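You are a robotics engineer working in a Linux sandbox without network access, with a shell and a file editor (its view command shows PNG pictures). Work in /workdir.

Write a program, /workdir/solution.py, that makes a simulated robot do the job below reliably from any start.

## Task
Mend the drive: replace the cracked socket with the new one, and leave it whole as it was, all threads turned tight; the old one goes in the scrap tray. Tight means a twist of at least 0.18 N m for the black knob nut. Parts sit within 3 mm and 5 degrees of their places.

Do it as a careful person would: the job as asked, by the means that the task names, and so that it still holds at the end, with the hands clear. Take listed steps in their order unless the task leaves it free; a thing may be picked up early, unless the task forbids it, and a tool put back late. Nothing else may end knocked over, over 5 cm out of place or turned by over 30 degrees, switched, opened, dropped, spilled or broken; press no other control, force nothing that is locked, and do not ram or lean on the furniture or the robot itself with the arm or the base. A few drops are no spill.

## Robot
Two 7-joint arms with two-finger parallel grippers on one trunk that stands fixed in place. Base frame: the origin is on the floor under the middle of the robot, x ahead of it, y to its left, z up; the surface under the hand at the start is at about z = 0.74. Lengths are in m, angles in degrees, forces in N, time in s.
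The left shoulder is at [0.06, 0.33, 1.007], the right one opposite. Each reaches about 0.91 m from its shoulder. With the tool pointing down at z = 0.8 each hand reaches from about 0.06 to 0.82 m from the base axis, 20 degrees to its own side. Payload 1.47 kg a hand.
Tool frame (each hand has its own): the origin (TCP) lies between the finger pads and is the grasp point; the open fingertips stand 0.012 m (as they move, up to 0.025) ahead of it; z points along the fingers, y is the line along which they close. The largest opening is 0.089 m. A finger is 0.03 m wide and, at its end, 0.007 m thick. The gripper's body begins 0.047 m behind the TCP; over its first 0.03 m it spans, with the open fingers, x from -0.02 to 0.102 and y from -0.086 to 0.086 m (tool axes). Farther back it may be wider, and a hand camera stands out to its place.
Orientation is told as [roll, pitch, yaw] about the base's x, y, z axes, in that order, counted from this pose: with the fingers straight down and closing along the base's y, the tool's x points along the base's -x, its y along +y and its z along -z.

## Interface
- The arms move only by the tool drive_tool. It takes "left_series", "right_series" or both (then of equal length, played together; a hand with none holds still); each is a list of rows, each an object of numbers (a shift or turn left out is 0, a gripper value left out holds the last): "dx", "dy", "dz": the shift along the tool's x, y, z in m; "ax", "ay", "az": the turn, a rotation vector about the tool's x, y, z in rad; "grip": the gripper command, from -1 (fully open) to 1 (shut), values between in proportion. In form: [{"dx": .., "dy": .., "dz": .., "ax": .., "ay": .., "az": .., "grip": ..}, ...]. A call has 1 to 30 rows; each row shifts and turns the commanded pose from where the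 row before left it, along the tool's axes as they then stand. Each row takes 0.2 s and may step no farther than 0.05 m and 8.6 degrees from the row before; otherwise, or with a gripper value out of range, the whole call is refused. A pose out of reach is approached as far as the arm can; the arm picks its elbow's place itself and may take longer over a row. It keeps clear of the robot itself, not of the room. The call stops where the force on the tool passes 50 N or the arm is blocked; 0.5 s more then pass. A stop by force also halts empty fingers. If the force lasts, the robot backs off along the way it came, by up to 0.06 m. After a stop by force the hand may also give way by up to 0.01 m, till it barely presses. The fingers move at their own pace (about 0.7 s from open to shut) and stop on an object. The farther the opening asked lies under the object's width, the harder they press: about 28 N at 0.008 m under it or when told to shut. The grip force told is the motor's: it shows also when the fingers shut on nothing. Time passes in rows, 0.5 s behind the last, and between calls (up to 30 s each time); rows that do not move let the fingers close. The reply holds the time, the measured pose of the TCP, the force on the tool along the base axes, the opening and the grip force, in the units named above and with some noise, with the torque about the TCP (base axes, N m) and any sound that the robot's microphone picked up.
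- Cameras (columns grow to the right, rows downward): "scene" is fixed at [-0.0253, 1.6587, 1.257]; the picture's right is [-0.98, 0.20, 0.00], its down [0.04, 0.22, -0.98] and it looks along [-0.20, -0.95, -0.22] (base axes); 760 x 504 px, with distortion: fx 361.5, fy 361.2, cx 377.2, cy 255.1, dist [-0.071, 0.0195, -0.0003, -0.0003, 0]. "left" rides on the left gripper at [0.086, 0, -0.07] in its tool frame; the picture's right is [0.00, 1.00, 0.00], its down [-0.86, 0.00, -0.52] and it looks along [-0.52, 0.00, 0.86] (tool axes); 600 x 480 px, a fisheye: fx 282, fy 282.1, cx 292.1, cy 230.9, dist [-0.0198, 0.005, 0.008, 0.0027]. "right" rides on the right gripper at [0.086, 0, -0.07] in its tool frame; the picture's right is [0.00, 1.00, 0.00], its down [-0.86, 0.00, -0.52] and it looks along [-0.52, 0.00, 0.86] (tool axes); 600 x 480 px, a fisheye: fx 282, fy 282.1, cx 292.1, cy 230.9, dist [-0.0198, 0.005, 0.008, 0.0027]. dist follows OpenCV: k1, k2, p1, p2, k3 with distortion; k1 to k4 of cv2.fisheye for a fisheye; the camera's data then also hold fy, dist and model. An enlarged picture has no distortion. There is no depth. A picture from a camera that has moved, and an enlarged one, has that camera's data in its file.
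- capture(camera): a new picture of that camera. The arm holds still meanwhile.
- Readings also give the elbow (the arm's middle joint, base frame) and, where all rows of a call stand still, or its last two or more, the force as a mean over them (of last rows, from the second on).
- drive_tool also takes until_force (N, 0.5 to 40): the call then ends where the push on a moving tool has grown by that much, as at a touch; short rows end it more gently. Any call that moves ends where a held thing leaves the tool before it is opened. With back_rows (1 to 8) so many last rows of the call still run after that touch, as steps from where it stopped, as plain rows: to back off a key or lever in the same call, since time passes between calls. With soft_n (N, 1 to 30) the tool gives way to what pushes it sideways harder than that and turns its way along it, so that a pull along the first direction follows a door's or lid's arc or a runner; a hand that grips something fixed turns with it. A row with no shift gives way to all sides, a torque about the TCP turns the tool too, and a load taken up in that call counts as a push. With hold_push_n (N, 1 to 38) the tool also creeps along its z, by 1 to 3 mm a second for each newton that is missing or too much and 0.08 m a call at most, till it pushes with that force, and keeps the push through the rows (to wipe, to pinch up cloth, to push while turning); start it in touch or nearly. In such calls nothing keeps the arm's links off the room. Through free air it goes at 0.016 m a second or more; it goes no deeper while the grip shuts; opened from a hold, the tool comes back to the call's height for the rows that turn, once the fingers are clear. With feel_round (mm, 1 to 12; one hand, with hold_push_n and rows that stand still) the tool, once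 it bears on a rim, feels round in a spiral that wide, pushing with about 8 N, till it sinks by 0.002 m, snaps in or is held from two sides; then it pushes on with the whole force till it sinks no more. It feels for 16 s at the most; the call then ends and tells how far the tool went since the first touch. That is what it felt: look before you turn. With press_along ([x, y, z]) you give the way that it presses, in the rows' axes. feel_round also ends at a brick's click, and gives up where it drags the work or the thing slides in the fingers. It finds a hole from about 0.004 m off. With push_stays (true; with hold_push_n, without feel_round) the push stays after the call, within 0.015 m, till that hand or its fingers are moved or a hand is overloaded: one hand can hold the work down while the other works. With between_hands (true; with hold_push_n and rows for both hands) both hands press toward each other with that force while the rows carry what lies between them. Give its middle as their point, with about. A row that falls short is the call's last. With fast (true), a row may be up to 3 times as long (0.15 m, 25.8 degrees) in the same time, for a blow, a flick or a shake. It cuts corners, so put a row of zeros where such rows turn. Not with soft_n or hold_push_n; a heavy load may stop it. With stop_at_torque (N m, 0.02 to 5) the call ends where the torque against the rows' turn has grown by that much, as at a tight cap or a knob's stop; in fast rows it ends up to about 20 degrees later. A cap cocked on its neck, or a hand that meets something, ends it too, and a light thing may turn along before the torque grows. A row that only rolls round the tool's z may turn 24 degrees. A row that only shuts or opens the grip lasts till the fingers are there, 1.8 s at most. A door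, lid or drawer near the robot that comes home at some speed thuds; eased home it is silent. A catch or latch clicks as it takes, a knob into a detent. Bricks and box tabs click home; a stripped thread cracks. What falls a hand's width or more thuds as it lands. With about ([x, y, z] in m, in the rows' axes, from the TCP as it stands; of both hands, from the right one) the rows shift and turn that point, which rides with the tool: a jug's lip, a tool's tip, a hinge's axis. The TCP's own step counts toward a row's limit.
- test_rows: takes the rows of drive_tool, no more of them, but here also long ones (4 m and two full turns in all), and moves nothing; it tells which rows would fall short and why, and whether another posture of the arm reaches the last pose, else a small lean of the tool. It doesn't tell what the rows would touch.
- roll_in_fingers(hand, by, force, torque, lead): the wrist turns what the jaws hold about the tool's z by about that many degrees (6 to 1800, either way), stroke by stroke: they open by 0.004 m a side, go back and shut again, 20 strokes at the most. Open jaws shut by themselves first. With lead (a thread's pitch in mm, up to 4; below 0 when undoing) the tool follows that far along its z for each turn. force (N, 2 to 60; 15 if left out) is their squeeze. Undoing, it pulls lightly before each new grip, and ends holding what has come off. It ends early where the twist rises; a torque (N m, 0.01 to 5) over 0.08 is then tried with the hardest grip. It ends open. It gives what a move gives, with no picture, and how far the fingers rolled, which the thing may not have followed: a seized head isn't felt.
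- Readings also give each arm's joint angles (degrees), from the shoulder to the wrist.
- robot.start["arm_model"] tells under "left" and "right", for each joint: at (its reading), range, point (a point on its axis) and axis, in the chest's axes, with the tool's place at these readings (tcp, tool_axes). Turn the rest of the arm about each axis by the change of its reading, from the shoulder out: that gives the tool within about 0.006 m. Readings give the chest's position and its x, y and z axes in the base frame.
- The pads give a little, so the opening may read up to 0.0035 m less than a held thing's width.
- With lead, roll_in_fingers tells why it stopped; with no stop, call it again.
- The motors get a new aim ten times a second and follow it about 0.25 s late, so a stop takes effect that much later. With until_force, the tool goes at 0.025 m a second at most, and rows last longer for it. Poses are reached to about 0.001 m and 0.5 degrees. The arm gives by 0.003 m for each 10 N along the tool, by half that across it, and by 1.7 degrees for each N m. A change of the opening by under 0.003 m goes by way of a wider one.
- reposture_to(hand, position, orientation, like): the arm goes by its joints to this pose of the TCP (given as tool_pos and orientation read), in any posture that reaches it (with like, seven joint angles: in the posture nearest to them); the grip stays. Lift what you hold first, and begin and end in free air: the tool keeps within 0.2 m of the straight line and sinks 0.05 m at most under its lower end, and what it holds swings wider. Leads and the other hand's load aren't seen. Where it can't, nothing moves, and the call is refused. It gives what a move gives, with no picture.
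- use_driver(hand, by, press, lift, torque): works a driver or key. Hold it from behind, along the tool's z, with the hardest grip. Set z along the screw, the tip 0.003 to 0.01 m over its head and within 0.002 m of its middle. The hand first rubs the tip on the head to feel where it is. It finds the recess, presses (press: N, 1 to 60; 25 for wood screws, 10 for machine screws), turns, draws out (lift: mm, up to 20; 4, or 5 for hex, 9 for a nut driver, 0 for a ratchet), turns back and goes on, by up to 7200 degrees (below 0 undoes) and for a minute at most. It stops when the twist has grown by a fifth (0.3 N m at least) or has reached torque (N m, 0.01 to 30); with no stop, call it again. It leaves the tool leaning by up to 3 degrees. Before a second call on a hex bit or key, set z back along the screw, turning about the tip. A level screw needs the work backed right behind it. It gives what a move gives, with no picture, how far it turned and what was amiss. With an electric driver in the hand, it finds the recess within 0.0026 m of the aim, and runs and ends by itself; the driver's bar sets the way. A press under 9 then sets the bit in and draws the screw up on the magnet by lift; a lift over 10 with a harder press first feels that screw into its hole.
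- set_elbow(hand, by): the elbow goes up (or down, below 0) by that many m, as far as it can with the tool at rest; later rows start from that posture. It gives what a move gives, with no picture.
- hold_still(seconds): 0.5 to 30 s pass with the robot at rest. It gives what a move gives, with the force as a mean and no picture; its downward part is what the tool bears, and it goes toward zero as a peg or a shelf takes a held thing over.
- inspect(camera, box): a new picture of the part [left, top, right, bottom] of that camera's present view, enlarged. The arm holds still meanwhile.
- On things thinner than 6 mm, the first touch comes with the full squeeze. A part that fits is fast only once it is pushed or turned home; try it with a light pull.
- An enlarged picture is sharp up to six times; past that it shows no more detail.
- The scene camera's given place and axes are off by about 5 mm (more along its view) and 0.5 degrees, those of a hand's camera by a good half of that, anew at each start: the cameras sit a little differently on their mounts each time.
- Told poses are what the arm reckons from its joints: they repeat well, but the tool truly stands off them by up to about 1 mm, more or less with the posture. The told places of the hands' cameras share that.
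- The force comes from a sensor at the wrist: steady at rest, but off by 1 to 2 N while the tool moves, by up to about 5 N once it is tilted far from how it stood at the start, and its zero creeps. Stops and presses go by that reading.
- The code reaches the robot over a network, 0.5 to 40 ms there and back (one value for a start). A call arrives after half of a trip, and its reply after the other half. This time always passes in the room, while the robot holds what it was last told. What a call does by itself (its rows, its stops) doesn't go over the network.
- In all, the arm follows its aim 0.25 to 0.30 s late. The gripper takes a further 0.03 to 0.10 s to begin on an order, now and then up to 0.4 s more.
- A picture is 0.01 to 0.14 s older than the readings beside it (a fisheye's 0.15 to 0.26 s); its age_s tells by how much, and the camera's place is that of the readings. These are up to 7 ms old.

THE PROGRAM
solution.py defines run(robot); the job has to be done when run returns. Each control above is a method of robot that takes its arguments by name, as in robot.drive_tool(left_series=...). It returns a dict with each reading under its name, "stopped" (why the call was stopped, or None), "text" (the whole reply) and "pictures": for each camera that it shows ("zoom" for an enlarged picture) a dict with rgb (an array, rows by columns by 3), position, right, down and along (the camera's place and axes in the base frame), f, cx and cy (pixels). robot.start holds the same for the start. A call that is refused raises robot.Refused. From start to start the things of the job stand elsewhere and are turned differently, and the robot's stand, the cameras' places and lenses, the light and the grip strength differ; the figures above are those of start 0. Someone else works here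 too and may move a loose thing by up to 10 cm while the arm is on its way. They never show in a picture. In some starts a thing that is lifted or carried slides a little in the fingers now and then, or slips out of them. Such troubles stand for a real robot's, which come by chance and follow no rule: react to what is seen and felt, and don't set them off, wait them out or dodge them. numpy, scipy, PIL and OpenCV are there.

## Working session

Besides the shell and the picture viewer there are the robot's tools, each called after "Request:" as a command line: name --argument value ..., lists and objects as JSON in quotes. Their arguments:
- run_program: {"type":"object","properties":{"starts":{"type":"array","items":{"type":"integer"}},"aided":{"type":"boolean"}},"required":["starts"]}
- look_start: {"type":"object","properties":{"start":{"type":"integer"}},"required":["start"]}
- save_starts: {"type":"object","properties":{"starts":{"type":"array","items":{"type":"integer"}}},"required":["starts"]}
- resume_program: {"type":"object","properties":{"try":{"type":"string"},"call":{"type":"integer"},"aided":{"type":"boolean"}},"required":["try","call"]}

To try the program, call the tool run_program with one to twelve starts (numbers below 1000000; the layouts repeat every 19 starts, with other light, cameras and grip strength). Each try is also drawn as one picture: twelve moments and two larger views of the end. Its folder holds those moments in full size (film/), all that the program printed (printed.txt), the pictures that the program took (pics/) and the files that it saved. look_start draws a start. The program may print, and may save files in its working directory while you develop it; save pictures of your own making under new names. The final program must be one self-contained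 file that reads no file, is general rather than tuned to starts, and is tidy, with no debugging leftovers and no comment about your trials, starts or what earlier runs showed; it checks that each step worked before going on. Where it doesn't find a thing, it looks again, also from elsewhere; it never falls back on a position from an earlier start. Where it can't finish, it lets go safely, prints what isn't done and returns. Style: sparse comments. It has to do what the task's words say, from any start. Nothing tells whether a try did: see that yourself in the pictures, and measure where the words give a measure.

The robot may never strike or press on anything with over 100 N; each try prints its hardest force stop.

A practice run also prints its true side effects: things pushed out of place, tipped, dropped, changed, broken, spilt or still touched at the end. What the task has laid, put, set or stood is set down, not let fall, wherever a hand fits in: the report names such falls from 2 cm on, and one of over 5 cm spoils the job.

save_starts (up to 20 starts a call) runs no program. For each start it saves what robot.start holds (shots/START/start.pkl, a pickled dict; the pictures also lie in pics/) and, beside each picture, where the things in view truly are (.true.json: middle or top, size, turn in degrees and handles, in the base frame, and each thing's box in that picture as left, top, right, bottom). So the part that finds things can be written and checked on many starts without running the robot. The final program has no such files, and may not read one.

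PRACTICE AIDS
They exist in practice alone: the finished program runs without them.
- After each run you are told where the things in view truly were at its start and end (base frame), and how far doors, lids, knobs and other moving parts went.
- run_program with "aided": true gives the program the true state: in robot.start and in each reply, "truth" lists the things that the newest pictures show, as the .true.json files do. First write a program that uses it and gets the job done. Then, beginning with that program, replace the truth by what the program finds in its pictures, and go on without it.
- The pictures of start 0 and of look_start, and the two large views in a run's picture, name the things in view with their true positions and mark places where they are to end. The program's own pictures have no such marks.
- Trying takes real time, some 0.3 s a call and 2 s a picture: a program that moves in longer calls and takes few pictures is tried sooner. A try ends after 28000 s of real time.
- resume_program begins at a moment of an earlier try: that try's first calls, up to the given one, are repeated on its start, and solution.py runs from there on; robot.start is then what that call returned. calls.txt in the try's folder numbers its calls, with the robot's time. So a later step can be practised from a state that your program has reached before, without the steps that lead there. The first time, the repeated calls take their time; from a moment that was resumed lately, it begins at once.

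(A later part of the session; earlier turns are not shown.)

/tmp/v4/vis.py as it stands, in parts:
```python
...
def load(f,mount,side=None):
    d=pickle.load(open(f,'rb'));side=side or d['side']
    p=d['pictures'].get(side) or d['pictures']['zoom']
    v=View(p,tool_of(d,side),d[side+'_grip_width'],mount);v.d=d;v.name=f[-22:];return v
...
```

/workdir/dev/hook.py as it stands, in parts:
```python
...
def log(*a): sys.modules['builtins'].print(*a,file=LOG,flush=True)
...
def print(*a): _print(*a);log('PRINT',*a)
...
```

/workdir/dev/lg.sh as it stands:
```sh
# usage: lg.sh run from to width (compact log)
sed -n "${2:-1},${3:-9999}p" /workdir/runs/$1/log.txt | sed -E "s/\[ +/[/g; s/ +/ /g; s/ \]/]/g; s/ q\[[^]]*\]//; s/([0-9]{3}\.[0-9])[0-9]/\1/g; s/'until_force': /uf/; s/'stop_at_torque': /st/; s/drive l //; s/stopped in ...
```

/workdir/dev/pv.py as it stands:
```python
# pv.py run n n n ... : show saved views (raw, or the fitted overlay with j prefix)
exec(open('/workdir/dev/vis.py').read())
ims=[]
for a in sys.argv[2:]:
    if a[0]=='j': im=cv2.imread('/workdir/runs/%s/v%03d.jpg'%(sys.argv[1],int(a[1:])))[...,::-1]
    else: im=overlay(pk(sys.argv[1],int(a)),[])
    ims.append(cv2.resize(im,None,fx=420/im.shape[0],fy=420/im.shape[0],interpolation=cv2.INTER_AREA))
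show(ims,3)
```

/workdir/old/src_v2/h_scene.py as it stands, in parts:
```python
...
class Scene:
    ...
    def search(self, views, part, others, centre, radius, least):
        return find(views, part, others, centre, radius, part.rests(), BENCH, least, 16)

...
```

View /tmp/m.png

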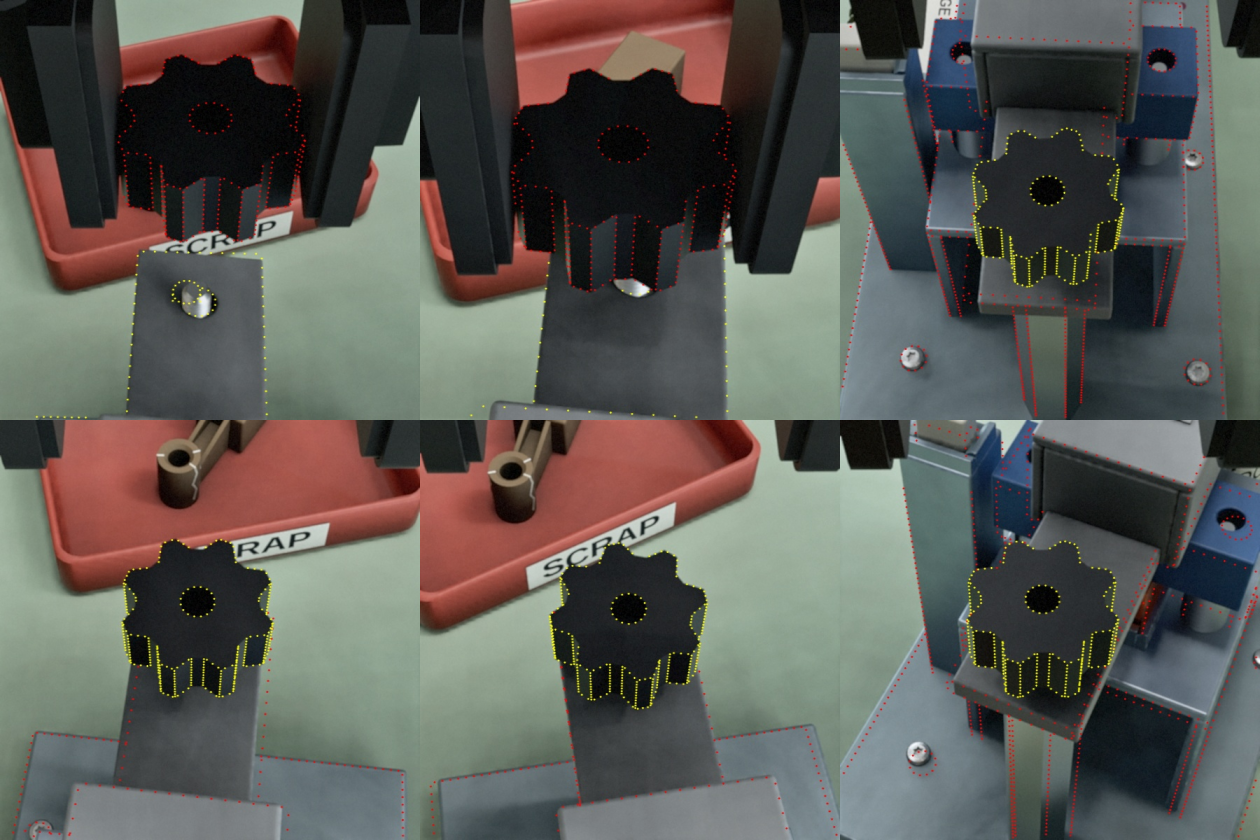

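```bash
cd /workdir; NOM=1 bash dev/lg.sh 024_start123 612 629 250; python3 dev/pv.py 024_start123 j95 j96 j97; for r in runs/018_* runs/024_*; do echo $r; grep -B3 "^> carry" $r/log.txt | grep "fit.*drive m.*|.*|" | sed -E 's/ +/ /g' | cut -c1-220; done
```

```text
> install left guard (real 1221)
 c452 t791 n10 p[606.1 245.9 930.7] o[0.1 -9. -111.9] F[0. 0.5 -0.8] w36.8 
 fit [95] guard m0.73 [0.51 0.68 33.07] r[0.3 9. 0.1] d[0.26 0.16 -0.41 0.05 -0.18 -0.02] | drive m0.74 [604.8 240.9 739.8] y-112.5 t0.3 d[0.05 -0.44 -0.1 -0.15 -0.06 -0.49] | 
 true {[0.604, 0.242, 0.911] y-112.0 t0} {[0.598, 0.245, 0.805] y-112.0 t0}
 held True [0.51 0.68 33.07] r[0.3 9. 0.1] d[0.26 0.16 -0.41 0.05 -0.18 -0.02]
 c454 t794 n7 {uf5.0} p[605.4 245.9 906.6] o[0.1 -9. -112.4] F[0.1 -0.1 -1.] w36.8 
 fit [96] guard m0.76 [0.32 0.97 33.6] r[0.4 8.9 0.1] d[-0.19 0.29 0.53 0.1 -0.03 -0.05] | drive m0.77 [604.6 240.5 739.5] y-112.7 t0.4 d[-0.2 -0.32 -0.31 0.01 -0.07 -0.14] | 
 true {[0.604, 0.242, 0.887] y-112.0 t0} {[0.598, 0.245, 0.805] y-112.0 t0}
 held True [0.32 0.97 33.6] r[0.4 8.9 0.1] d[-0.19 0.29 0.53 0.1 -0.03 -0.05]
 c456 t796 n2 p[605.4 245.8 905.6] o[0.6 -8.9 -112.5] F[0. 0.5 -0.4] w36.8 
> push_home left (real 1233)
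 c457 t799 n11 {uf8} p[604.6 245.5 893.1] o[0.9 -8.4 -112.6] F[0.9 1.2 0.5] w36.8 row 11 TOUCH 
 c458 t801 n16 {uf12} p[605. 245.3 893.1] o[0.9 -8.4 -112.6] F[-0.3 0.5 0.7] w36.8 row 9 TOUCH 
 c459 t802 n1 p[605. 245.2 893.] o[0.9 -8.4 -112.6] F[-0.09 0.27 0.14] w53.2 
 c460 t804 n6 p[607.3 256.1 962.6] o[0.9 -8.4 -112.6] F[0.1 0.3 -0.3] w53.2 
 fit [97] drive m0.71 [604.7 240.4 739.1] y-112.5 t0.4 d[0.1 -0.14 -0.41 0.03 0.01 0.14] | guard m0.57 [602.7 241.2 859.3] y-113.3 t1.2 d[-1.85 0.72 -0.45 -0.51 -0.54 -0.78] | 
 true {[0.598, 0.245, 0.805] y-112.0 t0} {[0.603, 0.242, 0.873] y-112.0 t6}
> carry second knob nut (real 1241)
runs/018_start100
runs/018_start101
runs/018_start102
runs/018_start103
runs/018_start104
runs/018_start106
runs/024_start121
 fit [66] drive m0.83 [575.6 172.92 740.35] y-152.0 t0.2 d[ 0.14 -0.36 -0.13 -0.04 0.03 -0.01] | new socket m0.78 [549.72 159.3 816.61] y-152.4 t0.6 d[ 0.35 -0.69 -0.56 -0.04 -0.13 -0.01] | 
 fit [92] drive m0.81 [575.55 172.66 740.45] y-152.0 t0.2 d[-0.01 -0.45 -0.06 -0.02 0.02 0.03] | keeper m0.99 [533.58 150.37 837.17] y-152.1 t0.5 d[ 0.02 -0.55 -0.12 -0.17 -0.08 -0.15] | 
 fit [98] drive m0.87 [575.82 172.24 740.17] y-152.0 t0.1 d[ 0.12 -0.2 -0.23 0.01 0.05 0.02] | motor m0.76 [614.3 192.51 752.92] y-152.4 t0.2 d[ 0.38 -0.35 0.19 -0.04 -0.11 -0.27] | 
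 fit [113] drive m0.86 [575.58 171.95 739.71] y-151.9 t0.1 d[ 0.29 -0.05 -0.17 0.05 -0.04 0.03] | spring pack m0.77 [528.61 201.87 856.59] y-151.5 t0.2 d[ 0.46 -0.28 -0.65 0.08 -0.12 0.65] | 
 fit [119] drive m0.81 [575.94 172.53 739.22] y-152.0 t0.3 d[ 0.16 0.05 -0.47 0.04 0.01 -0.1 ] | guard m0.90 [577.2 172.61 858.49] y-152.1 t0.5 d[ 0.41 -0.06 0.05 -0.2 -0.24 -0.08] | 
 fit [128] drive m1.00 [576.7 172.19 739.26] y-152.1 t0.5 d[ 0.07 -0.74 -0.03 0.05 -0.14 -0.22] | second knob nut m0.94 [483.17 123.3 864.36] y-23.8 t0.0 d[-0.29 -0.22 0.17 0.02 -0.04 0.94] | 
runs/024_start122
 fit [46] drive m0.90 [620.18 240.37 740.55] y-41.5 t0.4 d[ 0.3 -0.3 -0.04 -0. -0.07 -0.04] | new socket m0.84 [641.85 221.1 816.77] y-41.7 t1.3 d[ 0.89 -0.37 -0.06 0.16 0.04 0.34] | 
 fit [52] drive m0.80 [620.53 240.85 740.61] y-41.4 t0.3 d[ 0.52 0.11 -0.1 -0.03 -0.01 -0.03] | keeper m0.93 [656.49 209.11 837.85] y-41.5 t0.3 d[ 0.47 0.1 -0.28 0.14 -0.14 -0.03] | 
 fit [58] drive m0.71 [618.67 240.91 740.39] y-41.4 t0.2 d[-0.06 -0.16 0.68 -0.06 0.14 0.2 ] | motor m0.73 [587.65 269.1 753.05] y-41.5 t0.3 d[-0.01 0.11 -0.05 -0.22 -0.16 -0.02] | 
 fit [77] drive m0.80 [619.29 240.56 741.01] y-41.4 t0.4 d[ 0.14 -0.37 0.19 -0.13 -0.06 -0.13] | spring pack m0.78 [608.77 186.48 860.76] y-41.8 t0.8 d[ 0.5 -1.18 -0.33 0.08 0.05 -0.25] | 
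 fit [84] drive m0.72 [618.84 241.4 739.11] y-41.5 t0.1 d[-0.01 -0.36 -0.15 0.01 -0.02 0.04] | guard m0.80 [619.4 241.26 858.04] y-41.6 t0.4 d[ 0. -0.39 -0.62 0.15 0.26 -0.14] | 
 fit [117] drive m0.81 [620.74 240.75 739.8 ] y-41.4 t0.3 d[ 0.1 -0.19 0.12 -0.08 0.02 -0.42] | second knob nut m0.88 [698.5 171.46 864.66] y-164.5 t0.1 d[-0.23 -0.07 0.16 -0.01 -0.05 0.91] | 
runs/024_start123
 fit [58] drive m0.86 [603.64 241.4 740.46] y-112.2 t0.4 d[-0.1 0.02 0.09 -0.02 -0.03 0.02] | new socket m0.85 [592.25 214.69 816.35] y-112.3 t0.2 d[ 0.11 -0.22 0.01 -0.08 -0.09 -0.14] | 
 fit [69] drive m0.86 [603.95 241.31 740.86] y-112.2 t0.4 d[ 0.12 0.07 -0.11 0.03 -0.01 -0.1 ] | keeper m0.97 [586.17 197.11 837.78] y-112.3 t0.5 d[ 0.16 0.04 -0.07 -0.07 -0.17 -0.09] | 
 fit [75] drive m0.71 [604.58 240.83 739.9 ] y-112.3 t0.1 d[ 0.13 0.15 -0.35 0.02 0.02 -0.01] | motor m0.73 [621.49 280.7 752.9 ] y-112.3 t0.2 d[ 0.42 0.35 0.22 0.01 -0.2 0.01] | 
 fit [82] drive m0.75 [604.81 241.36 739.97] y-112.1 t0.3 d[ 0.38 0.47 -0.12 0.05 -0.06 0.03] | spring pack m0.71 [549.3 233.7 856.76] y-111.4 t0.2 d[ 0.65 0.22 -0.46 0.08 -0.02 0.69] | 
 fit [97] drive m0.71 [604.76 240.45 739.14] y-112.5 t0.4 d[ 0.1 -0.14 -0.41 0.03 0.01 0.14] | guard m0.57 [602.77 241.2 859.39] y-113.3 t1.2 d[-1.85 0.72 -0.45 -0.51 -0.54 -0.78] | 
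runs/024_start124
 fit [66] drive m0.89 [573.71 190.71 740.86] y-85.0 t0.2 d[-0.21 0.2 -0.12 -0.01 0.01 0. ] | new socket m0.83 [576.3 161.47 816.89] y-84.6 t0.7 d[ 0.45 0.17 -0.33 -0.02 0.14 0.32] | 
 fit [72] drive m0.84 [573.95 190.28 740.96] y-84.9 t0.2 d[ 0.15 -0.47 0.16 -0.04 0. 0.01] | keeper m0.96 [578.3 142.73 837.83] y-84.8 t0.7 d[ 0.31 -0.48 0.22 0.01 -0. 0.24] | 
 fit [103] drive m0.71 [573.67 190.91 741.04] y-85.1 t0.1 d[ 0.04 0.45 -0.13 0.05 0.07 0.02] | motor m0.74 [571.33 232.12 753.27] y-85.4 t0.4 d[ 0.23 0.03 -0.45 -0.1 -0.06 -0.13] | 
 fit [109] drive m0.70 [573.06 191.49 740.51] y-84.9 t0.3 d[-0.1 0.31 -0.09 0.05 -0.05 -0.02] | spring pack m0.83 [528.03 160.23 857.83] y-84.3 t0.6 d[-0.34 0.03 0.25 0.06 0.01 0.37] | 
 fit [122] drive m0.71 [573.77 191.79 739.66] y-84.9 t0.5 d[-0.25 0.24 -0.08 0.06 -0.08 -0.03] | guard m0.76 [574.45 190.92 859.31] y-85.0 t0.4 d[-0.07 -0.04 0.56 -0.2 -0.22 0.18] | 
 fit [131] drive m0.79 [573.83 191.27 740.24] y-85.0 t0.5 d[-0.04 -0.25 0.03 -0.02 -0.03 0.05] | second knob nut m0.84 [581.62 85.99 864.49] y-69.0 t0.0 d[-0.24 -0.08 0.01 -0.03 -0.03 0.74] | 
runs/024_start125
 fit [79] drive m0.89 [662.76 84.69 740.04] y-65.4 t0.1 d[-0.12 0.29 -0.2 0.02 -0. 0.04] | new socket m0.84 [675.24 57.44 816.41] y-65.5 t0.2 d[-0.26 -0.23 -0.43 0.09 -0.14 -0.02] | 
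 fit [90] drive m0.89 [662.15 83.05 740.29] y-65.4 t0.1 d[-0.22 -0.1 -0.03 -0. 0. -0.07] | keeper m0.97 [682.73 39.37 837.53] y-65.2 t0.3 d[-0.02 -0.23 0.12 -0.04 0.14 -0.14] | 
 fit [96] drive m0.73 [660.89 83.91 739.73] y-65.4 t0.3 d[-0.85 0.02 0.5 0.06 0.1 -0.02] | motor m0.74 [644.64 122.21 752.68] y-65.4 t0.2 d[-0.31 0.06 -0.09 -0.05 -0.04 -0.09] | 
 fit [102] drive m0.86 [661.1 84.14 740.22] y-65.4 t0.2 d[-0.29 0.05 0.22 -0.05 0.02 -0.42] | spring pack m0.89 [629.7 38.98 858.18] y-64.6 t0.4 d[-0.19 -0.55 0.05 0.04 0. 0.18] | 
 fit [108] drive m0.77 [660.72 84.68 739.18] y-65.4 t0.3 d[-0.55 0.29 -0.69 0.09 -0.05 0.1 ] | guard m0.81 [661.47 84.15 858.23] y-65.5 t0.2 d[-0.85 0.1 0.17 -0.21 0.1 -0.04] | 
 fit [117] drive m0.91 [661.16 83.34 739.63] y-65.3 t0.2 d[ 0.18 -0.18 0.24 -0.2 0.04 -0.3 ] | second knob nut m0.84 [705.5 -12.02 864.39] y-39.6 t0.0 d[-0.42 0.06 0.12 -0. -0.01 1.02] | 
runs/024_start127
 fit [65] drive m0.91 [659.94 108.64 740.42] y-110.2 t0.0 d[-0.42 -0.21 -0.49 -0.03 0.04 -0.01] | new socket m0.71 [650.15 79.5 818.16] y-108.6 t5.0 d[ 0.74 -1.45 -0.3 0.15 0.08 0.79] | 
 fit [72] drive m0.77 [660.96 109.33 741.34] y-110.0 t0.0 d[ 0.47 0.27 0.19 -0.08 -0.02 0.28] | keeper m0.96 [644.28 63.81 837.57] y-109.8 t0.3 d[ 0.14 -0.03 -0.2 -0.07 -0.18 0.1 ] | 
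 fit [78] drive m0.75 [660.8 108.9 740.82] y-110.2 t0.2 d[-0.26 0.07 -0.38 -0.04 0.07 0.02] | motor m0.79 [676.15 148.68 753.45] y-112.0 t0.1 d[ 0.23 0.66 -0.11 0.1 -0.07 -1.66] | 
 fit [84] drive m0.67 [660.52 109.84 740.46] y-110.1 t0.3 d[-0.01 -0.16 -0.2 -0.05 0.01 -0.05] | spring pack m0.78 [605.83 100.65 860.29] y-110.4 t0.4 d[-0.76 -0.38 -0.26 -0.04 -0.04 -0.11] | 
 fit [90] drive m0.78 [660.45 110.27 739.17] y-110.1 t0.1 d[ 0.29 0.18 0.02 0.15 -0.06 -0.12] | guard m0.88 [660.67 110.14 858.52] y-110.0 t0.3 d[ 0.03 -0.08 0.07 -0.22 -0.14 0. ] | 
 fit [106] drive m0.81 [660.61 108.74 739.71] y-109.7 t0.3 d[-0.82 -0.68 0.11 -0.05 0.01 0.22] | second knob nut m0.88 [624.58 9.9 864.54] y-42.2 t0.0 d[ 0.16 -0.05 0.01 -0.01 0.01 -0.59] | 
```

View /tmp/m.png

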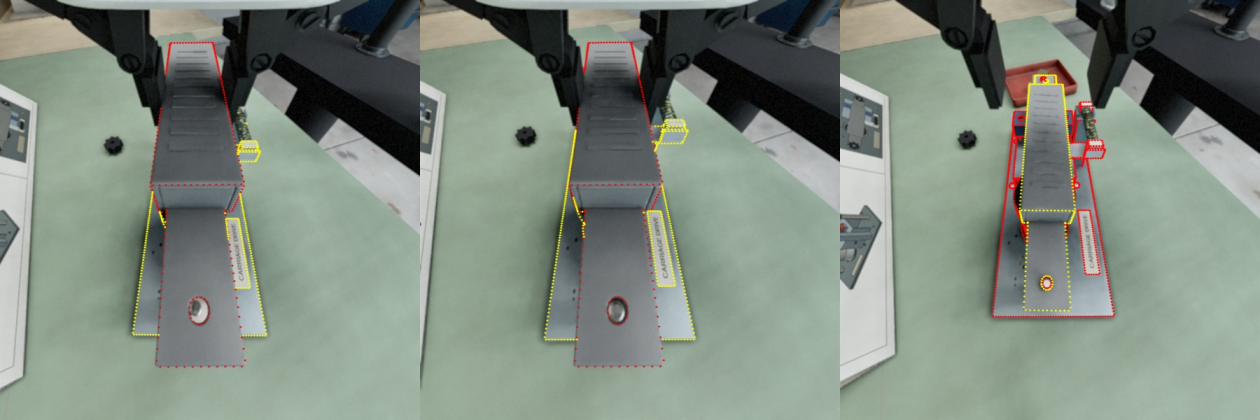

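```bash
cd /workdir; cat > dev/tr.py <<'E'
# tr.py run from to name... : the true poses in the saved views
import sys,pickle,os
run,a,b=sys.argv[1],int(sys.argv[2]),int(sys.argv[3])
for n in range(a,b+1):
    f='/workdir/runs/%s/v%03d.pk'%(run,n)
    if not os.path.exists(f): continue
    T=pickle.load(open(f,'rb'))['truth'] or [];T=T if isinstance(T,list) else T.get('things',[])
    print(n,*['%s %s y%s t%s z%s |'%(t['name'][:12],t['centre'],t.get('yaw'),t.get('tilt'),t.get('foot_top_z')) for t in T if 'centre' in t and any(k in t['name'] for k in sys.argv[4:])])
E
python3 dev/tr.py 024_start123 94 112 guard spring motor; python3 dev/tr.py 024_start127 62 112 socket keeper motor spring guard | cut -c1-400 | awk 'NR%3==1'; python3 - <<'E'
import pickle
T=pickle.load(open('/workdir/runs/024_start123/v097.pk','rb'))['truth']
for t in T: print(t)
E
```

```text
94 drive motor [0.602, 0.275, 0.816] y-112.0 t0 z[0.752, 0.88] | pulley guard [0.493, 0.302, 0.77] y-113.0 t0 z[0.755, 0.785] | tension spri [0.549, 0.235, 0.864] y-111.0 t0 z[0.857, 0.871] |
95 drive motor [0.602, 0.275, 0.816] y-112.0 t0 z[0.752, 0.88] | pulley guard [0.604, 0.242, 0.911] y-112.0 t0 z[0.896, 0.926] | tension spri [0.549, 0.235, 0.864] y-111.0 t0 z[0.857, 0.871] |
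96 drive motor [0.602, 0.275, 0.816] y-112.0 t0 z[0.752, 0.88] | pulley guard [0.604, 0.242, 0.887] y-112.0 t0 z[0.872, 0.902] | tension spri [0.549, 0.235, 0.864] y-111.0 t0 z[0.857, 0.871] |
97 drive motor [0.602, 0.275, 0.816] y-112.0 t0 z[0.752, 0.88] | pulley guard [0.603, 0.242, 0.873] y-112.0 t6 z[0.856, 0.89] | tension spri [0.549, 0.235, 0.864] y-111.0 t0 z[0.857, 0.871] |
98 drive motor [0.602, 0.275, 0.816] y-112.0 t0 z[0.752, 0.88] | pulley guard [0.603, 0.242, 0.873] y-112.0 t6 z[0.856, 0.89] | tension spri [0.549, 0.235, 0.864] y-111.0 t0 z[0.857, 0.871] |
99 drive motor [0.602, 0.275, 0.816] y-112.0 t0 z[0.752, 0.88] | pulley guard [0.603, 0.242, 0.873] y-112.0 t6 z[0.856, 0.89] | tension spri [0.549, 0.235, 0.864] y-111.0 t0 z[0.857, 0.871] |
100 drive motor [0.602, 0.275, 0.816] y-112.0 t0 z[0.752, 0.88] | pulley guard [0.603, 0.242, 0.873] y-112.0 t6 z[0.856, 0.89] | tension spri [0.549, 0.235, 0.864] y-111.0 t0 z[0.857, 0.871] |
101 drive motor [0.602, 0.275, 0.816] y-112.0 t0 z[0.752, 0.88] | pulley guard [0.603, 0.242, 0.873] y-112.0 t6 z[0.856, 0.89] | tension spri [0.549, 0.235, 0.864] y-111.0 t0 z[0.857, 0.871] |
102 drive motor [0.602, 0.275, 0.816] y-112.0 t0 z[0.752, 0.88] | pulley guard [0.603, 0.242, 0.873] y-112.0 t6 z[0.856, 0.89] | tension spri [0.549, 0.235, 0.864] y-111.0 t0 z[0.857, 0.871] |
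103 drive motor [0.602, 0.275, 0.816] y-112.0 t0 z[0.752, 0.88] | pulley guard [0.604, 0.242, 0.872] y-112.0 t0 z[0.857, 0.886] | tension spri [0.549, 0.235, 0.864] y-111.0 t0 z[0.857, 0.871] |
104 drive motor [0.602, 0.275, 0.816] y-112.0 t0 z[0.752, 0.88] | pulley guard [0.604, 0.242, 0.872] y-112.0 t0 z[0.857, 0.886] | tension spri [0.549, 0.235, 0.864] y-111.0 t0 z[0.857, 0.871] |
105 drive motor [0.602, 0.275, 0.816] y-112.0 t0 z[0.752, 0.88] | pulley guard [0.604, 0.242, 0.872] y-112.0 t0 z[0.857, 0.886] | tension spri [0.549, 0.235, 0.864] y-111.0 t0 z[0.857, 0.871] |
106 drive motor [0.602, 0.275, 0.816] y-112.0 t0 z[0.752, 0.88] | pulley guard [0.604, 0.242, 0.872] y-112.0 t0 z[0.857, 0.887] | tension spri [0.549, 0.235, 0.864] y-111.0 t0 z[0.857, 0.871] |
107 drive motor [0.602, 0.275, 0.816] y-112.0 t0 z[0.752, 0.88] | pulley guard [0.604, 0.242, 0.872] y-112.0 t0 z[0.857, 0.887] | tension spri [0.549, 0.235, 0.864] y-111.0 t0 z[0.857, 0.871] |
108 drive motor [0.602, 0.275, 0.816] y-112.0 t0 z[0.752, 0.88] | pulley guard [0.604, 0.242, 0.872] y-112.0 t0 z[0.857, 0.887] | tension spri [0.549, 0.235, 0.864] y-111.0 t0 z[0.857, 0.871] |
109 drive motor [0.602, 0.275, 0.816] y-112.0 t0 z[0.752, 0.88] | pulley guard [0.604, 0.242, 0.872] y-112.0 t0 z[0.857, 0.887] | tension spri [0.549, 0.235, 0.864] y-111.0 t0 z[0.857, 0.871] |
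110 drive motor [0.602, 0.275, 0.816] y-112.0 t0 z[0.752, 0.88] | pulley guard [0.604, 0.242, 0.872] y-112.0 t0 z[0.857, 0.887] | tension spri [0.549, 0.235, 0.864] y-111.0 t0 z[0.857, 0.871] |
111 drive motor [0.602, 0.275, 0.816] y-112.0 t0 z[0.752, 0.88] | pulley guard [0.604, 0.242, 0.872] y-112.0 t0 z[0.857, 0.886] | tension spri [0.549, 0.235, 0.864] y-111.0 t0 z[0.857, 0.871] |
112 drive motor [0.602, 0.275, 0.816] y-112.0 t0 z[0.752, 0.88] | pulley guard [0.604, 0.242, 0.872] y-112.0 t0 z[0.857, 0.886] | tension spri [0.549, 0.235, 0.864] y-111.0 t0 z[0.857, 0.871] |
62 new socket [0.651, 0.082, 0.893] y-110.0 t1 z[0.881, 0.905] | keeper block [0.716, 0.417, 0.75] y-80.0 t0 z[0.74, 0.76] | drive motor [0.595, 0.367, 0.804] y-170.0 t0 z[0.74, 0.868] | pulley guard [0.521, 0.159, 0.754] y-110.0 t0 z[0.74, 0.769] | tension spri [0.506, -0.036, 0.747] y-80.0 t0 z[0.74, 0.754] | cracked sock [0.765, -0.283, 0.756] y-38.0 t0 z[0.744, 0.768] |
65 new socket [0.65, 0.082, 0.828] y-109.0 t0 z[0.816, 0.84] | keeper block [0.716, 0.417, 0.75] y-80.0 t0 z[0.74, 0.76] | drive motor [0.595, 0.367, 0.804] y-170.0 t0 z[0.74, 0.868] | pulley guard [0.521, 0.159, 0.754] y-110.0 t0 z[0.74, 0.769] | tension spri [0.506, -0.036, 0.747] y-80.0 t0 z[0.74, 0.754] | cracked sock [0.765, -0.283, 0.756] y-38.0 t0 z[0.744, 0.768] |
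68 new socket [0.65, 0.082, 0.828] y-109.0 t0 z[0.816, 0.84] | keeper block [0.716, 0.416, 0.766] y-81.0 t0 z[0.755, 0.776] | drive motor [0.595, 0.367, 0.804] y-170.0 t0 z[0.74, 0.868] | pulley guard [0.521, 0.159, 0.754] y-110.0 t0 z[0.74, 0.769] | tension spri [0.506, -0.036, 0.747] y-80.0 t0 z[0.74, 0.754] | cracked sock [0.765, -0.283, 0.756] y-38.0 t0 z[0.744, 0.768] |
71 new socket [0.65, 0.082, 0.828] y-109.0 t0 z[0.816, 0.84] | keeper block [0.645, 0.065, 0.867] y-110.0 t0 z[0.857, 0.877] | drive motor [0.595, 0.367, 0.804] y-170.0 t0 z[0.74, 0.868] | pulley guard [0.521, 0.159, 0.754] y-110.0 t0 z[0.74, 0.769] | tension spri [0.506, -0.036, 0.747] y-80.0 t0 z[0.74, 0.754] | cracked sock [0.765, -0.283, 0.756] y-38.0 t0 z[0.744, 0.768] |
74 new socket [0.65, 0.082, 0.828] y-109.0 t0 z[0.816, 0.84] | keeper block [0.645, 0.065, 0.846] y-110.0 t0 z[0.836, 0.857] | drive motor [0.595, 0.367, 0.804] y-170.0 t0 z[0.74, 0.868] | pulley guard [0.521, 0.159, 0.754] y-110.0 t0 z[0.74, 0.769] | tension spri [0.506, -0.036, 0.747] y-80.0 t0 z[0.74, 0.754] | cracked sock [0.765, -0.283, 0.756] y-38.0 t0 z[0.744, 0.768] |
77 new socket [0.65, 0.082, 0.828] y-109.0 t0 z[0.816, 0.84] | keeper block [0.645, 0.065, 0.846] y-110.0 t0 z[0.836, 0.857] | drive motor [0.657, 0.144, 0.833] y-112.0 t1 z[0.768, 0.897] | pulley guard [0.521, 0.159, 0.754] y-110.0 t0 z[0.74, 0.769] | tension spri [0.506, -0.036, 0.747] y-80.0 t0 z[0.74, 0.754] | cracked sock [0.765, -0.283, 0.756] y-38.0 t0 z[0.744, 0.768] |
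80 new socket [0.65, 0.082, 0.828] y-109.0 t0 z[0.816, 0.84] | keeper block [0.645, 0.065, 0.846] y-110.0 t0 z[0.836, 0.857] | drive motor [0.657, 0.142, 0.816] y-112.0 t0 z[0.752, 0.88] | pulley guard [0.521, 0.159, 0.754] y-110.0 t0 z[0.74, 0.769] | tension spri [0.506, -0.036, 0.747] y-80.0 t0 z[0.74, 0.754] | cracked sock [0.765, -0.283, 0.756] y-38.0 t0 z[0.744, 0.768] |
83 new socket [0.65, 0.082, 0.828] y-109.0 t0 z[0.816, 0.84] | keeper block [0.645, 0.065, 0.846] y-110.0 t0 z[0.836, 0.857] | drive motor [0.657, 0.142, 0.816] y-112.0 t0 z[0.752, 0.88] | pulley guard [0.521, 0.159, 0.754] y-110.0 t0 z[0.74, 0.769] | tension spri [0.606, 0.099, 0.882] y-110.0 t1 z[0.874, 0.889] | cracked sock [0.765, -0.283, 0.756] y-38.0 t0 z[0.744, 0.768] |
86 new socket [0.65, 0.082, 0.828] y-109.0 t0 z[0.816, 0.84] | keeper block [0.645, 0.065, 0.846] y-110.0 t0 z[0.836, 0.857] | drive motor [0.657, 0.142, 0.816] y-112.0 t0 z[0.752, 0.88] | pulley guard [0.521, 0.159, 0.754] y-110.0 t0 z[0.74, 0.769] | tension spri [0.606, 0.1, 0.866] y-110.0 t0 z[0.859, 0.873] | cracked sock [0.765, -0.283, 0.756] y-38.0 t0 z[0.744, 0.768] |
89 new socket [0.65, 0.082, 0.828] y-109.0 t0 z[0.816, 0.84] | keeper block [0.645, 0.065, 0.846] y-110.0 t0 z[0.836, 0.857] | drive motor [0.657, 0.142, 0.816] y-112.0 t0 z[0.752, 0.88] | pulley guard [0.661, 0.111, 0.887] y-109.0 t1 z[0.872, 0.902] | tension spri [0.606, 0.1, 0.866] y-110.0 t0 z[0.859, 0.873] | cracked sock [0.765, -0.283, 0.756] y-38.0 t0 z[0.744, 0.768] |
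92 new socket [0.65, 0.082, 0.828] y-109.0 t0 z[0.816, 0.84] | keeper block [0.645, 0.065, 0.846] y-110.0 t0 z[0.836, 0.857] | drive motor [0.657, 0.142, 0.816] y-112.0 t0 z[0.752, 0.88] | pulley guard [0.661, 0.11, 0.872] y-110.0 t0 z[0.857, 0.886] | tension spri [0.606, 0.1, 0.866] y-110.0 t0 z[0.859, 0.873] | cracked sock [0.765, -0.283, 0.756] y-38.0 t0 z[0.744, 0.768] |
95 new socket [0.65, 0.082, 0.828] y-109.0 t0 z[0.816, 0.84] | keeper block [0.645, 0.065, 0.846] y-110.0 t0 z[0.836, 0.857] | drive motor [0.657, 0.142, 0.816] y-112.0 t0 z[0.752, 0.88] | pulley guard [0.661, 0.11, 0.872] y-110.0 t0 z[0.857, 0.886] | tension spri [0.606, 0.1, 0.866] y-110.0 t0 z[0.859, 0.873] | cracked sock [0.765, -0.283, 0.756] y-38.0 t0 z[0.744, 0.768] |
98 new socket [0.65, 0.082, 0.828] y-109.0 t0 z[0.816, 0.84] | keeper block [0.645, 0.065, 0.846] y-110.0 t0 z[0.836, 0.857] | drive motor [0.657, 0.142, 0.816] y-112.0 t0 z[0.752, 0.88] | pulley guard [0.661, 0.11, 0.872] y-110.0 t0 z[0.857, 0.886] | tension spri [0.606, 0.1, 0.866] y-110.0 t0 z[0.859, 0.873] | cracked sock [0.765, -0.283, 0.756] y-38.0 t0 z[0.744, 0.768] |
101 new socket [0.65, 0.082, 0.828] y-109.0 t0 z[0.816, 0.84] | keeper block [0.645, 0.065, 0.846] y-110.0 t0 z[0.836, 0.857] | drive motor [0.657, 0.142, 0.816] y-112.0 t0 z[0.752, 0.88] | pulley guard [0.661, 0.11, 0.872] y-110.0 t0 z[0.857, 0.886] | tension spri [0.606, 0.1, 0.866] y-110.0 t0 z[0.859, 0.873] | cracked sock [0.765, -0.283, 0.756] y-38.0 t0 z[0.744, 0.768] |
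104 new socket [0.651, 0.082, 0.828] y-109.0 t0 z[0.816, 0.84] | keeper block [0.645, 0.064, 0.846] y-110.0 t0 z[0.836, 0.857] | drive motor [0.657, 0.142, 0.816] y-112.0 t0 z[0.752, 0.88] | pulley guard [0.662, 0.11, 0.872] y-110.0 t0 z[0.857, 0.886] | tension spri [0.607, 0.1, 0.866] y-110.0 t0 z[0.859, 0.873] | cracked sock [0.765, -0.283, 0.756] y-38.0 t0 z[0.744, 0.768] |
107 new socket [0.651, 0.082, 0.828] y-109.0 t0 z[0.816, 0.84] | keeper block [0.645, 0.064, 0.846] y-110.0 t0 z[0.836, 0.857] | drive motor [0.657, 0.142, 0.816] y-112.0 t0 z[0.752, 0.88] | pulley guard [0.662, 0.11, 0.872] y-110.0 t0 z[0.857, 0.886] | tension spri [0.607, 0.1, 0.866] y-110.0 t0 z[0.859, 0.873] | cracked sock [0.765, -0.283, 0.756] y-38.0 t0 z[0.744, 0.768] |
110 new socket [0.651, 0.082, 0.828] y-109.0 t0 z[0.816, 0.84] | keeper block [0.645, 0.064, 0.846] y-110.0 t0 z[0.836, 0.857] | drive motor [0.657, 0.142, 0.816] y-112.0 t0 z[0.752, 0.88] | pulley guard [0.662, 0.11, 0.872] y-110.0 t0 z[0.857, 0.886] | tension spri [0.607, 0.1, 0.866] y-110.0 t0 z[0.859, 0.873] | cracked sock [0.765, -0.283, 0.756] y-38.0 t0 z[0.744, 0.768] |
{'name': 'drive frame', 'centre': [0.598, 0.245, 0.805], 'size': [0.254, 0.123, 0.13], 'yaw': -112.0, 'tilt': 0, 'foot_top_z': [0.74, 0.87]}
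{'name': 'new socket', 'centre': [0.593, 0.216, 0.828], 'size': [0.067, 0.022, 0.024], 'yaw': -112.0, 'tilt': 0, 'foot_top_z': [0.816, 0.84]}
{'name': 'keeper block', 'centre': [0.587, 0.198, 0.846], 'size': [0.022, 0.068, 0.02], 'yaw': -112.0, 'tilt': 180, 'foot_top_z': [0.836, 0.857]}
{'name': 'drive motor', 'centre': [0.602, 0.275, 0.816], 'size': [0.085, 0.084, 0.128], 'yaw': -112.0, 'tilt': 0, 'foot_top_z': [0.752, 0.88]}
{'name': 'pulley guard', 'centre': [0.603, 0.242, 0.873], 'size': [0.236, 0.037, 0.029], 'yaw': -112.0, 'tilt': 6, 'foot_top_z': [0.856, 0.89]}
{'name': 'tension spring pack', 'centre': [0.549, 0.235, 0.864], 'size': [0.061, 0.014, 0.014], 'yaw': -111.0, 'tilt': 0, 'foot_top_z': [0.857, 0.871]}
{'name': 'black knob nut', 'centre': [0.685, 0.431, 0.75], 'size': [0.03, 0.03, 0.02], 'yaw': 160.0, 'tilt': 0, 'foot_top_z': [0.74, 0.76]}
{'name': 'black knob nut', 'centre': [0.687, 0.101, 0.75], 'size': [0.03, 0.03, 0.02], 'yaw': 129.0, 'tilt': 0, 'foot_top_z': [0.74, 0.76]}
{'name': 'cracked socket', 'centre': [0.515, 0.002, 0.756], 'size': [0.067, 0.022, 0.024], 'yaw': -138.0, 'tilt': 0, 'foot_top_z': [0.744, 0.768]}
{'name': 'scrap tray', 'top': [0.515, 0.001, 0.744], 'size': [0.128, 0.098], 'yaw': 180.0}
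{'name': 'scrap tray', 'centre': [0.515, 0.001, 0.752], 'size': [0.14, 0.11, 0.025], 'yaw': 177.0, 'tilt': 0, 'foot_top_z': [0.74, 0.765]}
{'name': 'drive leaflet', 'centre': [0.906, 0.126, 0.873], 'size': [0.42, 0.193, 0.265], 'yaw': -86.0, 'tilt': 0, 'foot_top_z': [0.74, 1.005]}
{'name': 'brass thumb nut', 'centre': [0.525, -0.625, 0.748], 'size': [0.026, 0.026, 0.016], 'yaw': -90.0, 'tilt': 0, 'foot_top_z': [0.74, 0.756]}
```

```bash
cd /workdir; for r in runs/024_start* runs/022_start* runs/018_start*; do echo $r; awk '/^> install.*spring/{f=1} /^> carry guard/{f=0} f' $r/log.txt | awk '/push_home/{g=1} g' | sed -E "s/\[ +/[/g; s/ +/ /g; s/ \]/]/g; s/ q\[[^]]*\]//; s/ M\[[^]]*\]//; s/'until_force': /uf/; s/drive [lr] //; s/stopped in row ([0-9]+) \([a-z]+ hand\):/row \1/" | grep "uf\|true\|feel" | tail -3 | cut -c1-200; done
```

```text
runs/024_start121
 c539 t920 n11 {uf8} p[529.5 202.5 888.4] o[0.1 -2.2 -151.1] F[-0.4 0.2 0.6] w11.2 row 10 TOUCH 
 c540 t923 n16 {uf12} p[529.3 202.7 884.4] o[0. -1.7 -151.3] F[-1.1 0.3 1.2] w11.2 row 14 TOUCH 
 true {[0.573, 0.179, 0.805] y-152.0 t0 z[0.74, 0.87]} {[0.53, 0.203, 0.864] y-151.0 t90 z[0.857, 0.871]}
runs/024_start122
 c380 t667 n11 {uf8} p[608.9 187.6 888.6] o[0.4 0.7 139.8] F[-0.4 1.1 0.9] w11.3 row 11 TOUCH 
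 c381 t669 n16 {uf12} p[608.8 187.8 888.3] o[0.4 1.3 139.6] F[-1.2 1. 1.4] w11.3 row 9 TOUCH 
 true {[0.615, 0.238, 0.805] y-41.0 t0 z[0.74, 0.87]} {[0.608, 0.188, 0.864] y-41.0 t90 z[0.857, 0.871]}
runs/024_start123
 c400 t709 n11 {uf8} p[548.9 234. 884.3] o[-0.2 0.2 -111.3] F[0.9 0.3 -2.] w11.2 row 11 TOUCH heard: snap
 c401 t712 n16 {uf12} p[549. 234.1 884.3] o[-0.1 0.1 -111.3] F[-0.2 0.8 0.3] w11.2 row 9 TOUCH 
 true {[0.598, 0.245, 0.805] y-112.0 t0 z[0.74, 0.87]} {[0.549, 0.235, 0.864] y-111.0 t0 z[0.857, 0.871]}
runs/024_start124
 c519 t923 n11 {uf8} p[527.5 161.4 883.9] o[-0.5 0.7 95.4] F[-0.4 2.4 7.1] w11.2 heard: snap
 c520 t925 n16 {uf12} p[527.4 161.2 883.9] o[-0.7 0.4 95.4] F[2.3 1.4 1.] w11.2 row 8 TOUCH 
 true {[0.567, 0.191, 0.805] y-85.0 t0 z[0.74, 0.87]} {[0.528, 0.16, 0.864] y-85.0 t0 z[0.857, 0.871]}
runs/024_start125
 c556 t1015 n11 {uf8} p[630. 39.5 884.8] o[0. -0.1 115.8] F[-1.1 -0.1 6.2] w11.3 heard: snap
 c557 t1017 n16 {uf12} p[629.9 39.5 884.8] o[0. 0. 115.8] F[1.6 -1.8 0.5] w11.3 row 9 TOUCH 
 true {[0.657, 0.081, 0.805] y-65.0 t0 z[0.74, 0.87]} {[0.63, 0.038, 0.864] y-64.0 t0 z[0.857, 0.871]}
runs/024_start127
 c410 t731 n11 {uf8} p[607. 99.5 889.] o[-0.2 1. 69.9] F[-0.7 0.6 0.5] w11.1 row 11 TOUCH 
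 c411 t733 n16 {uf12} p[607.1 100. 888.4] o[-0.3 1.3 69.7] F[-1. 0.8 0.9] w11.1 row 10 TOUCH 
 true {[0.655, 0.112, 0.805] y-110.0 t0 z[0.74, 0.87]} {[0.606, 0.1, 0.866] y-110.0 t0 z[0.859, 0.873]}
runs/022_start120
 c529 t954 n11 {uf8} p[630.1 68. 884.9] o[-0.1 0.4 92.4] F[0.6 -0.7 0.6] w11.3 row 10 TOUCH heard: snap
 c530 t956 n10 {uf12} p[630.1 68. 884.9] o[-0.3 0.5 92.4] F[0.7 -0.7 1.1] w11.3 row 10 TOUCH 
 true {[0.67, 0.098, 0.805] y-87.0 t0 z[0.74, 0.87]} {[0.63, 0.068, 0.864] y-88.0 t0 z[0.857, 0.871]}
runs/022_start121
 c522 t892 n11 {uf8} p[528.7 202.7 885.2] o[-0.5 0.2 -151.2] F[0.7 -0.3 0.6] w11.2 row 11 TOUCH heard: snap
 c523 t894 n10 {uf12} p[528.7 202.7 885.2] o[-0.4 0.1 -151.2] F[0.9 -0.4 0.2] w11.2 row 8 TOUCH 
 true {[0.573, 0.18, 0.805] y-152.0 t0 z[0.74, 0.87]} {[0.529, 0.203, 0.864] y-151.0 t0 z[0.857, 0.871]}
runs/022_start122
runs/022_start123
runs/022_start124
 c648 t1172 n11 {uf8} p[527.7 157.9 887.6] o[-0.1 0.2 96.1] F[0.1 0.1 0.] w11.2 row 10 TOUCH stops so far: 1
 c649 t1174 n10 {uf12} p[527.1 158.2 885.1] o[-0.3 0.1 96.1] F[0.5 0.1 0.6] w11.2 row 10 TOUCH heard: snap stops so far: 1
 true {[0.566, 0.189, 0.805] y-84.0 t0 z[0.74, 0.87]} {[0.528, 0.158, 0.864] y-84.0 t0 z[0.857, 0.871]}
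runs/022_start126
 c417 t727 n11 {uf8} p[498.8 130.7 885.9] o[0.1 -9.2 58.9] F[0.2 0.4 0.9] w11.2 row 11 TOUCH 
 c418 t729 n10 {uf12} p[498.8 130.6 885.9] o[0.1 -9.2 58.9] F[0.1 0.2 1.2] w11.2 row 8 TOUCH 
 true {[0.55, 0.135, 0.805] y-122.0 t0 z[0.74, 0.87]} {[0.5, 0.134, 0.864] y59.0 t90 z[0.857, 0.871]}
runs/018_start100
 c351 t585 n12 {uf8} p[527.8 -13.3 884.9] o[-0.4 0.4 89.3] F[-0.5 -0.5 1.] w11.1 row 11 TOUCH heard: snap
 c352 t588 n10 {uf12} p[527.8 -13.3 884.9] o[-0.4 0.3 89.3] F[-0.6 -0.2 0.9] w11.1 row 9 TOUCH 
 true {[0.57, 0.012, 0.805] y-91.0 t0 z[0.74, 0.87]} {[0.528, -0.015, 0.864] y-91.0 t0 z[0.857, 0.871]}
runs/018_start101
 c403 t711 n11 {uf8} p[631.1 68.8 884.3] o[0.1 0.1 92.8] F[-2. 1.4 3.8] w11.2 heard: snap
 c404 t714 n10 {uf12} p[631. 68.8 884.2] o[-0.1 0. 92.8] F[-0.2 0.5 -0.4] w11.2 row 10 TOUCH 
 true {[0.671, 0.098, 0.805] y-87.0 t0 z[0.74, 0.87]} {[0.631, 0.068, 0.864] y-87.0 t0 z[0.857, 0.871]}
runs/018_start102
 c343 t571 n11 {uf8} p[527.5 203.2 884.8] o[0.4 0.2 -152.] F[0.4 0.2 0.5] w11.2 row 11 TOUCH heard: snap
 c344 t573 n10 {uf12} p[527.5 203.2 884.8] o[0.4 0.2 -152.] F[0.2 0.5 -0.2] w11.2 row 8 TOUCH 
 true {[0.573, 0.18, 0.805] y-152.0 t0 z[0.74, 0.87]} {[0.529, 0.204, 0.864] y-152.0 t0 z[0.857, 0.871]}
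runs/018_start103
 c340 t581 n11 {uf8} p[607.9 188.1 888.5] o[0.3 0.9 139.9] F[0. 0.6 0.8] w11.2 row 10 TOUCH 
 c341 t584 n10 {uf12} p[607.8 188.9 884.6] o[0.2 0.6 139.9] F[-2.7 3.7 6.9] w11.2 heard: snap
 true {[0.615, 0.238, 0.805] y-41.0 t0 z[0.74, 0.87]} {[0.608, 0.188, 0.864] y-40.0 t0 z[0.857, 0.871]}
runs/018_start104
 c358 t605 n11 {uf8} p[549.8 234.3 888.7] o[-0.5 0.7 -112.] F[-0.4 0.3 0.] w11.2 row 10 TOUCH 
 c359 t608 n10 {uf12} p[549.4 234.3 884.9] o[-0.4 0.4 -112.] F[-7. -0.1 8.7] w11.2 heard: snap
 true {[0.598, 0.245, 0.805] y-112.0 t0 z[0.74, 0.87]} {[0.55, 0.235, 0.864] y-112.0 t0 z[0.857, 0.871]}
runs/018_start106
 c406 t713 n11 {uf8} p[630.8 38.7 884.8] o[-0.3 0.2 115.] F[-0.9 -0.1 0.7] w11.2 row 11 TOUCH heard: snap
 c407 t715 n10 {uf12} p[630.8 38.7 884.8] o[-0.4 0.2 115.] F[-1.2 -0.5 0.7] w11.2 row 10 TOUCH 
 true {[0.657, 0.081, 0.805] y-65.0 t0 z[0.74, 0.87]} {[0.631, 0.039, 0.864] y-65.0 t0 z[0.857, 0.871]}
```

```bash
cd /workdir; python3 - <<'E'
import glob,re,collections
C=collections.Counter()
for f in sorted(glob.glob('runs/01[4-9]_*/log.txt')+glob.glob('runs/02*/log.txt')):
    cur=('','');part=''
    for l in open(f):
        if l.startswith('> '):
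            w=l.split('(real')[0].split()
            step=w[1]
            if step=='carry': part=' '.join(w[2:])
            if step=='push_home': C[(part,step,'CALLS')]+=1
        m=re.search(r'heard: (.*)',l)
        if m: C[(part,step,re.sub(r' stops so.*','',m.group(1)).strip()[:40])]+=1
for k,v in sorted(C.items()): print(v,k)
E
grep -l "t180\|t90" runs/02*/log.txt | while read f; do echo $f; grep -A12 "push_home" $f | grep "true.*t\(180\|90\) " | cut -c1-200; done
```

```text
8 ('', 'pick', 'pop')
11 ('', 'pick', 'thud')
1 ('', 'pick', 'thud, thud')
1 ('', 'recover', 'thud')
1 ('', 'recover', 'thud, thud')
15 ('', 'unscrew', 'thud')
1 ('cracked socket', 'park', 'thud')
2 ('cracked socket', 'scrap', 'thud')
5 ('first knob nut', 'install', 'thud')
1 ('guard', 'install', 'thud')
3 ('guard', 'park', 'thud')
62 ('guard', 'push_home', 'CALLS')
3 ('keeper', 'install', 'thud')
3 ('keeper', 'park', 'thud')
36 ('keeper', 'push_home', 'CALLS')
31 ('motor', 'push_home', 'CALLS')
1 ('new socket', 'install', 'thud')
48 ('new socket', 'push_home', 'CALLS')
2 ('second knob nut', 'install', 'thud')
2 ('second knob nut', 'park', 'thud')
3 ('spring pack', 'install', 'thud')
1 ('spring pack', 'park', 'thud')
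35 ('spring pack', 'pick', 'pop')
30 ('spring pack', 'push_home', 'CALLS')
2 ('spring pack', 'push_home', 'pop')
20 ('spring pack', 'push_home', 'snap')
runs/020_start5/log.txt
runs/022_start120/log.txt
     true {[0.67, 0.098, 0.805] y-87.0 t0 z[0.74, 0.87]} {[0.68, 0.05, 0.846] y93.0 t180 z[0.836, 0.857]}
runs/022_start121/log.txt
runs/022_start122/log.txt
runs/022_start123/log.txt
runs/022_start124/log.txt
runs/022_start126/log.txt
     true {[0.55, 0.135, 0.805] y-122.0 t0 z[0.74, 0.87]} {[0.5, 0.134, 0.864] y59.0 t90 z[0.857, 0.871]}
runs/024_start121/log.txt
     true {[0.534, 0.151, 0.867] y28.0 t180 z[0.856, 0.877]} {[0.573, 0.179, 0.805] y-152.0 t0 z[0.74, 0.87]}
     true {[0.573, 0.179, 0.805] y-152.0 t0 z[0.74, 0.87]} {[0.534, 0.151, 0.846] y28.0 t180 z[0.836, 0.857]}
     true {[0.573, 0.179, 0.805] y-152.0 t0 z[0.74, 0.87]} {[0.53, 0.203, 0.864] y-151.0 t90 z[0.857, 0.871]}
runs/024_start122/log.txt
     true {[0.609, 0.188, 0.882] y-40.0 t90 z[0.874, 0.889]} {[0.615, 0.238, 0.805] y-41.0 t0 z[0.74, 0.87]}
     true {[0.615, 0.238, 0.805] y-41.0 t0 z[0.74, 0.87]} {[0.608, 0.188, 0.864] y-41.0 t90 z[0.857, 0.871]}
runs/024_start123/log.txt
     true {[0.598, 0.245, 0.805] y-112.0 t0 z[0.74, 0.87]} {[0.587, 0.198, 0.846] y-112.0 t180 z[0.836, 0.857]}
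runs/024_start124/log.txt
runs/024_start125/log.txt
runs/024_start127/log.txt
```

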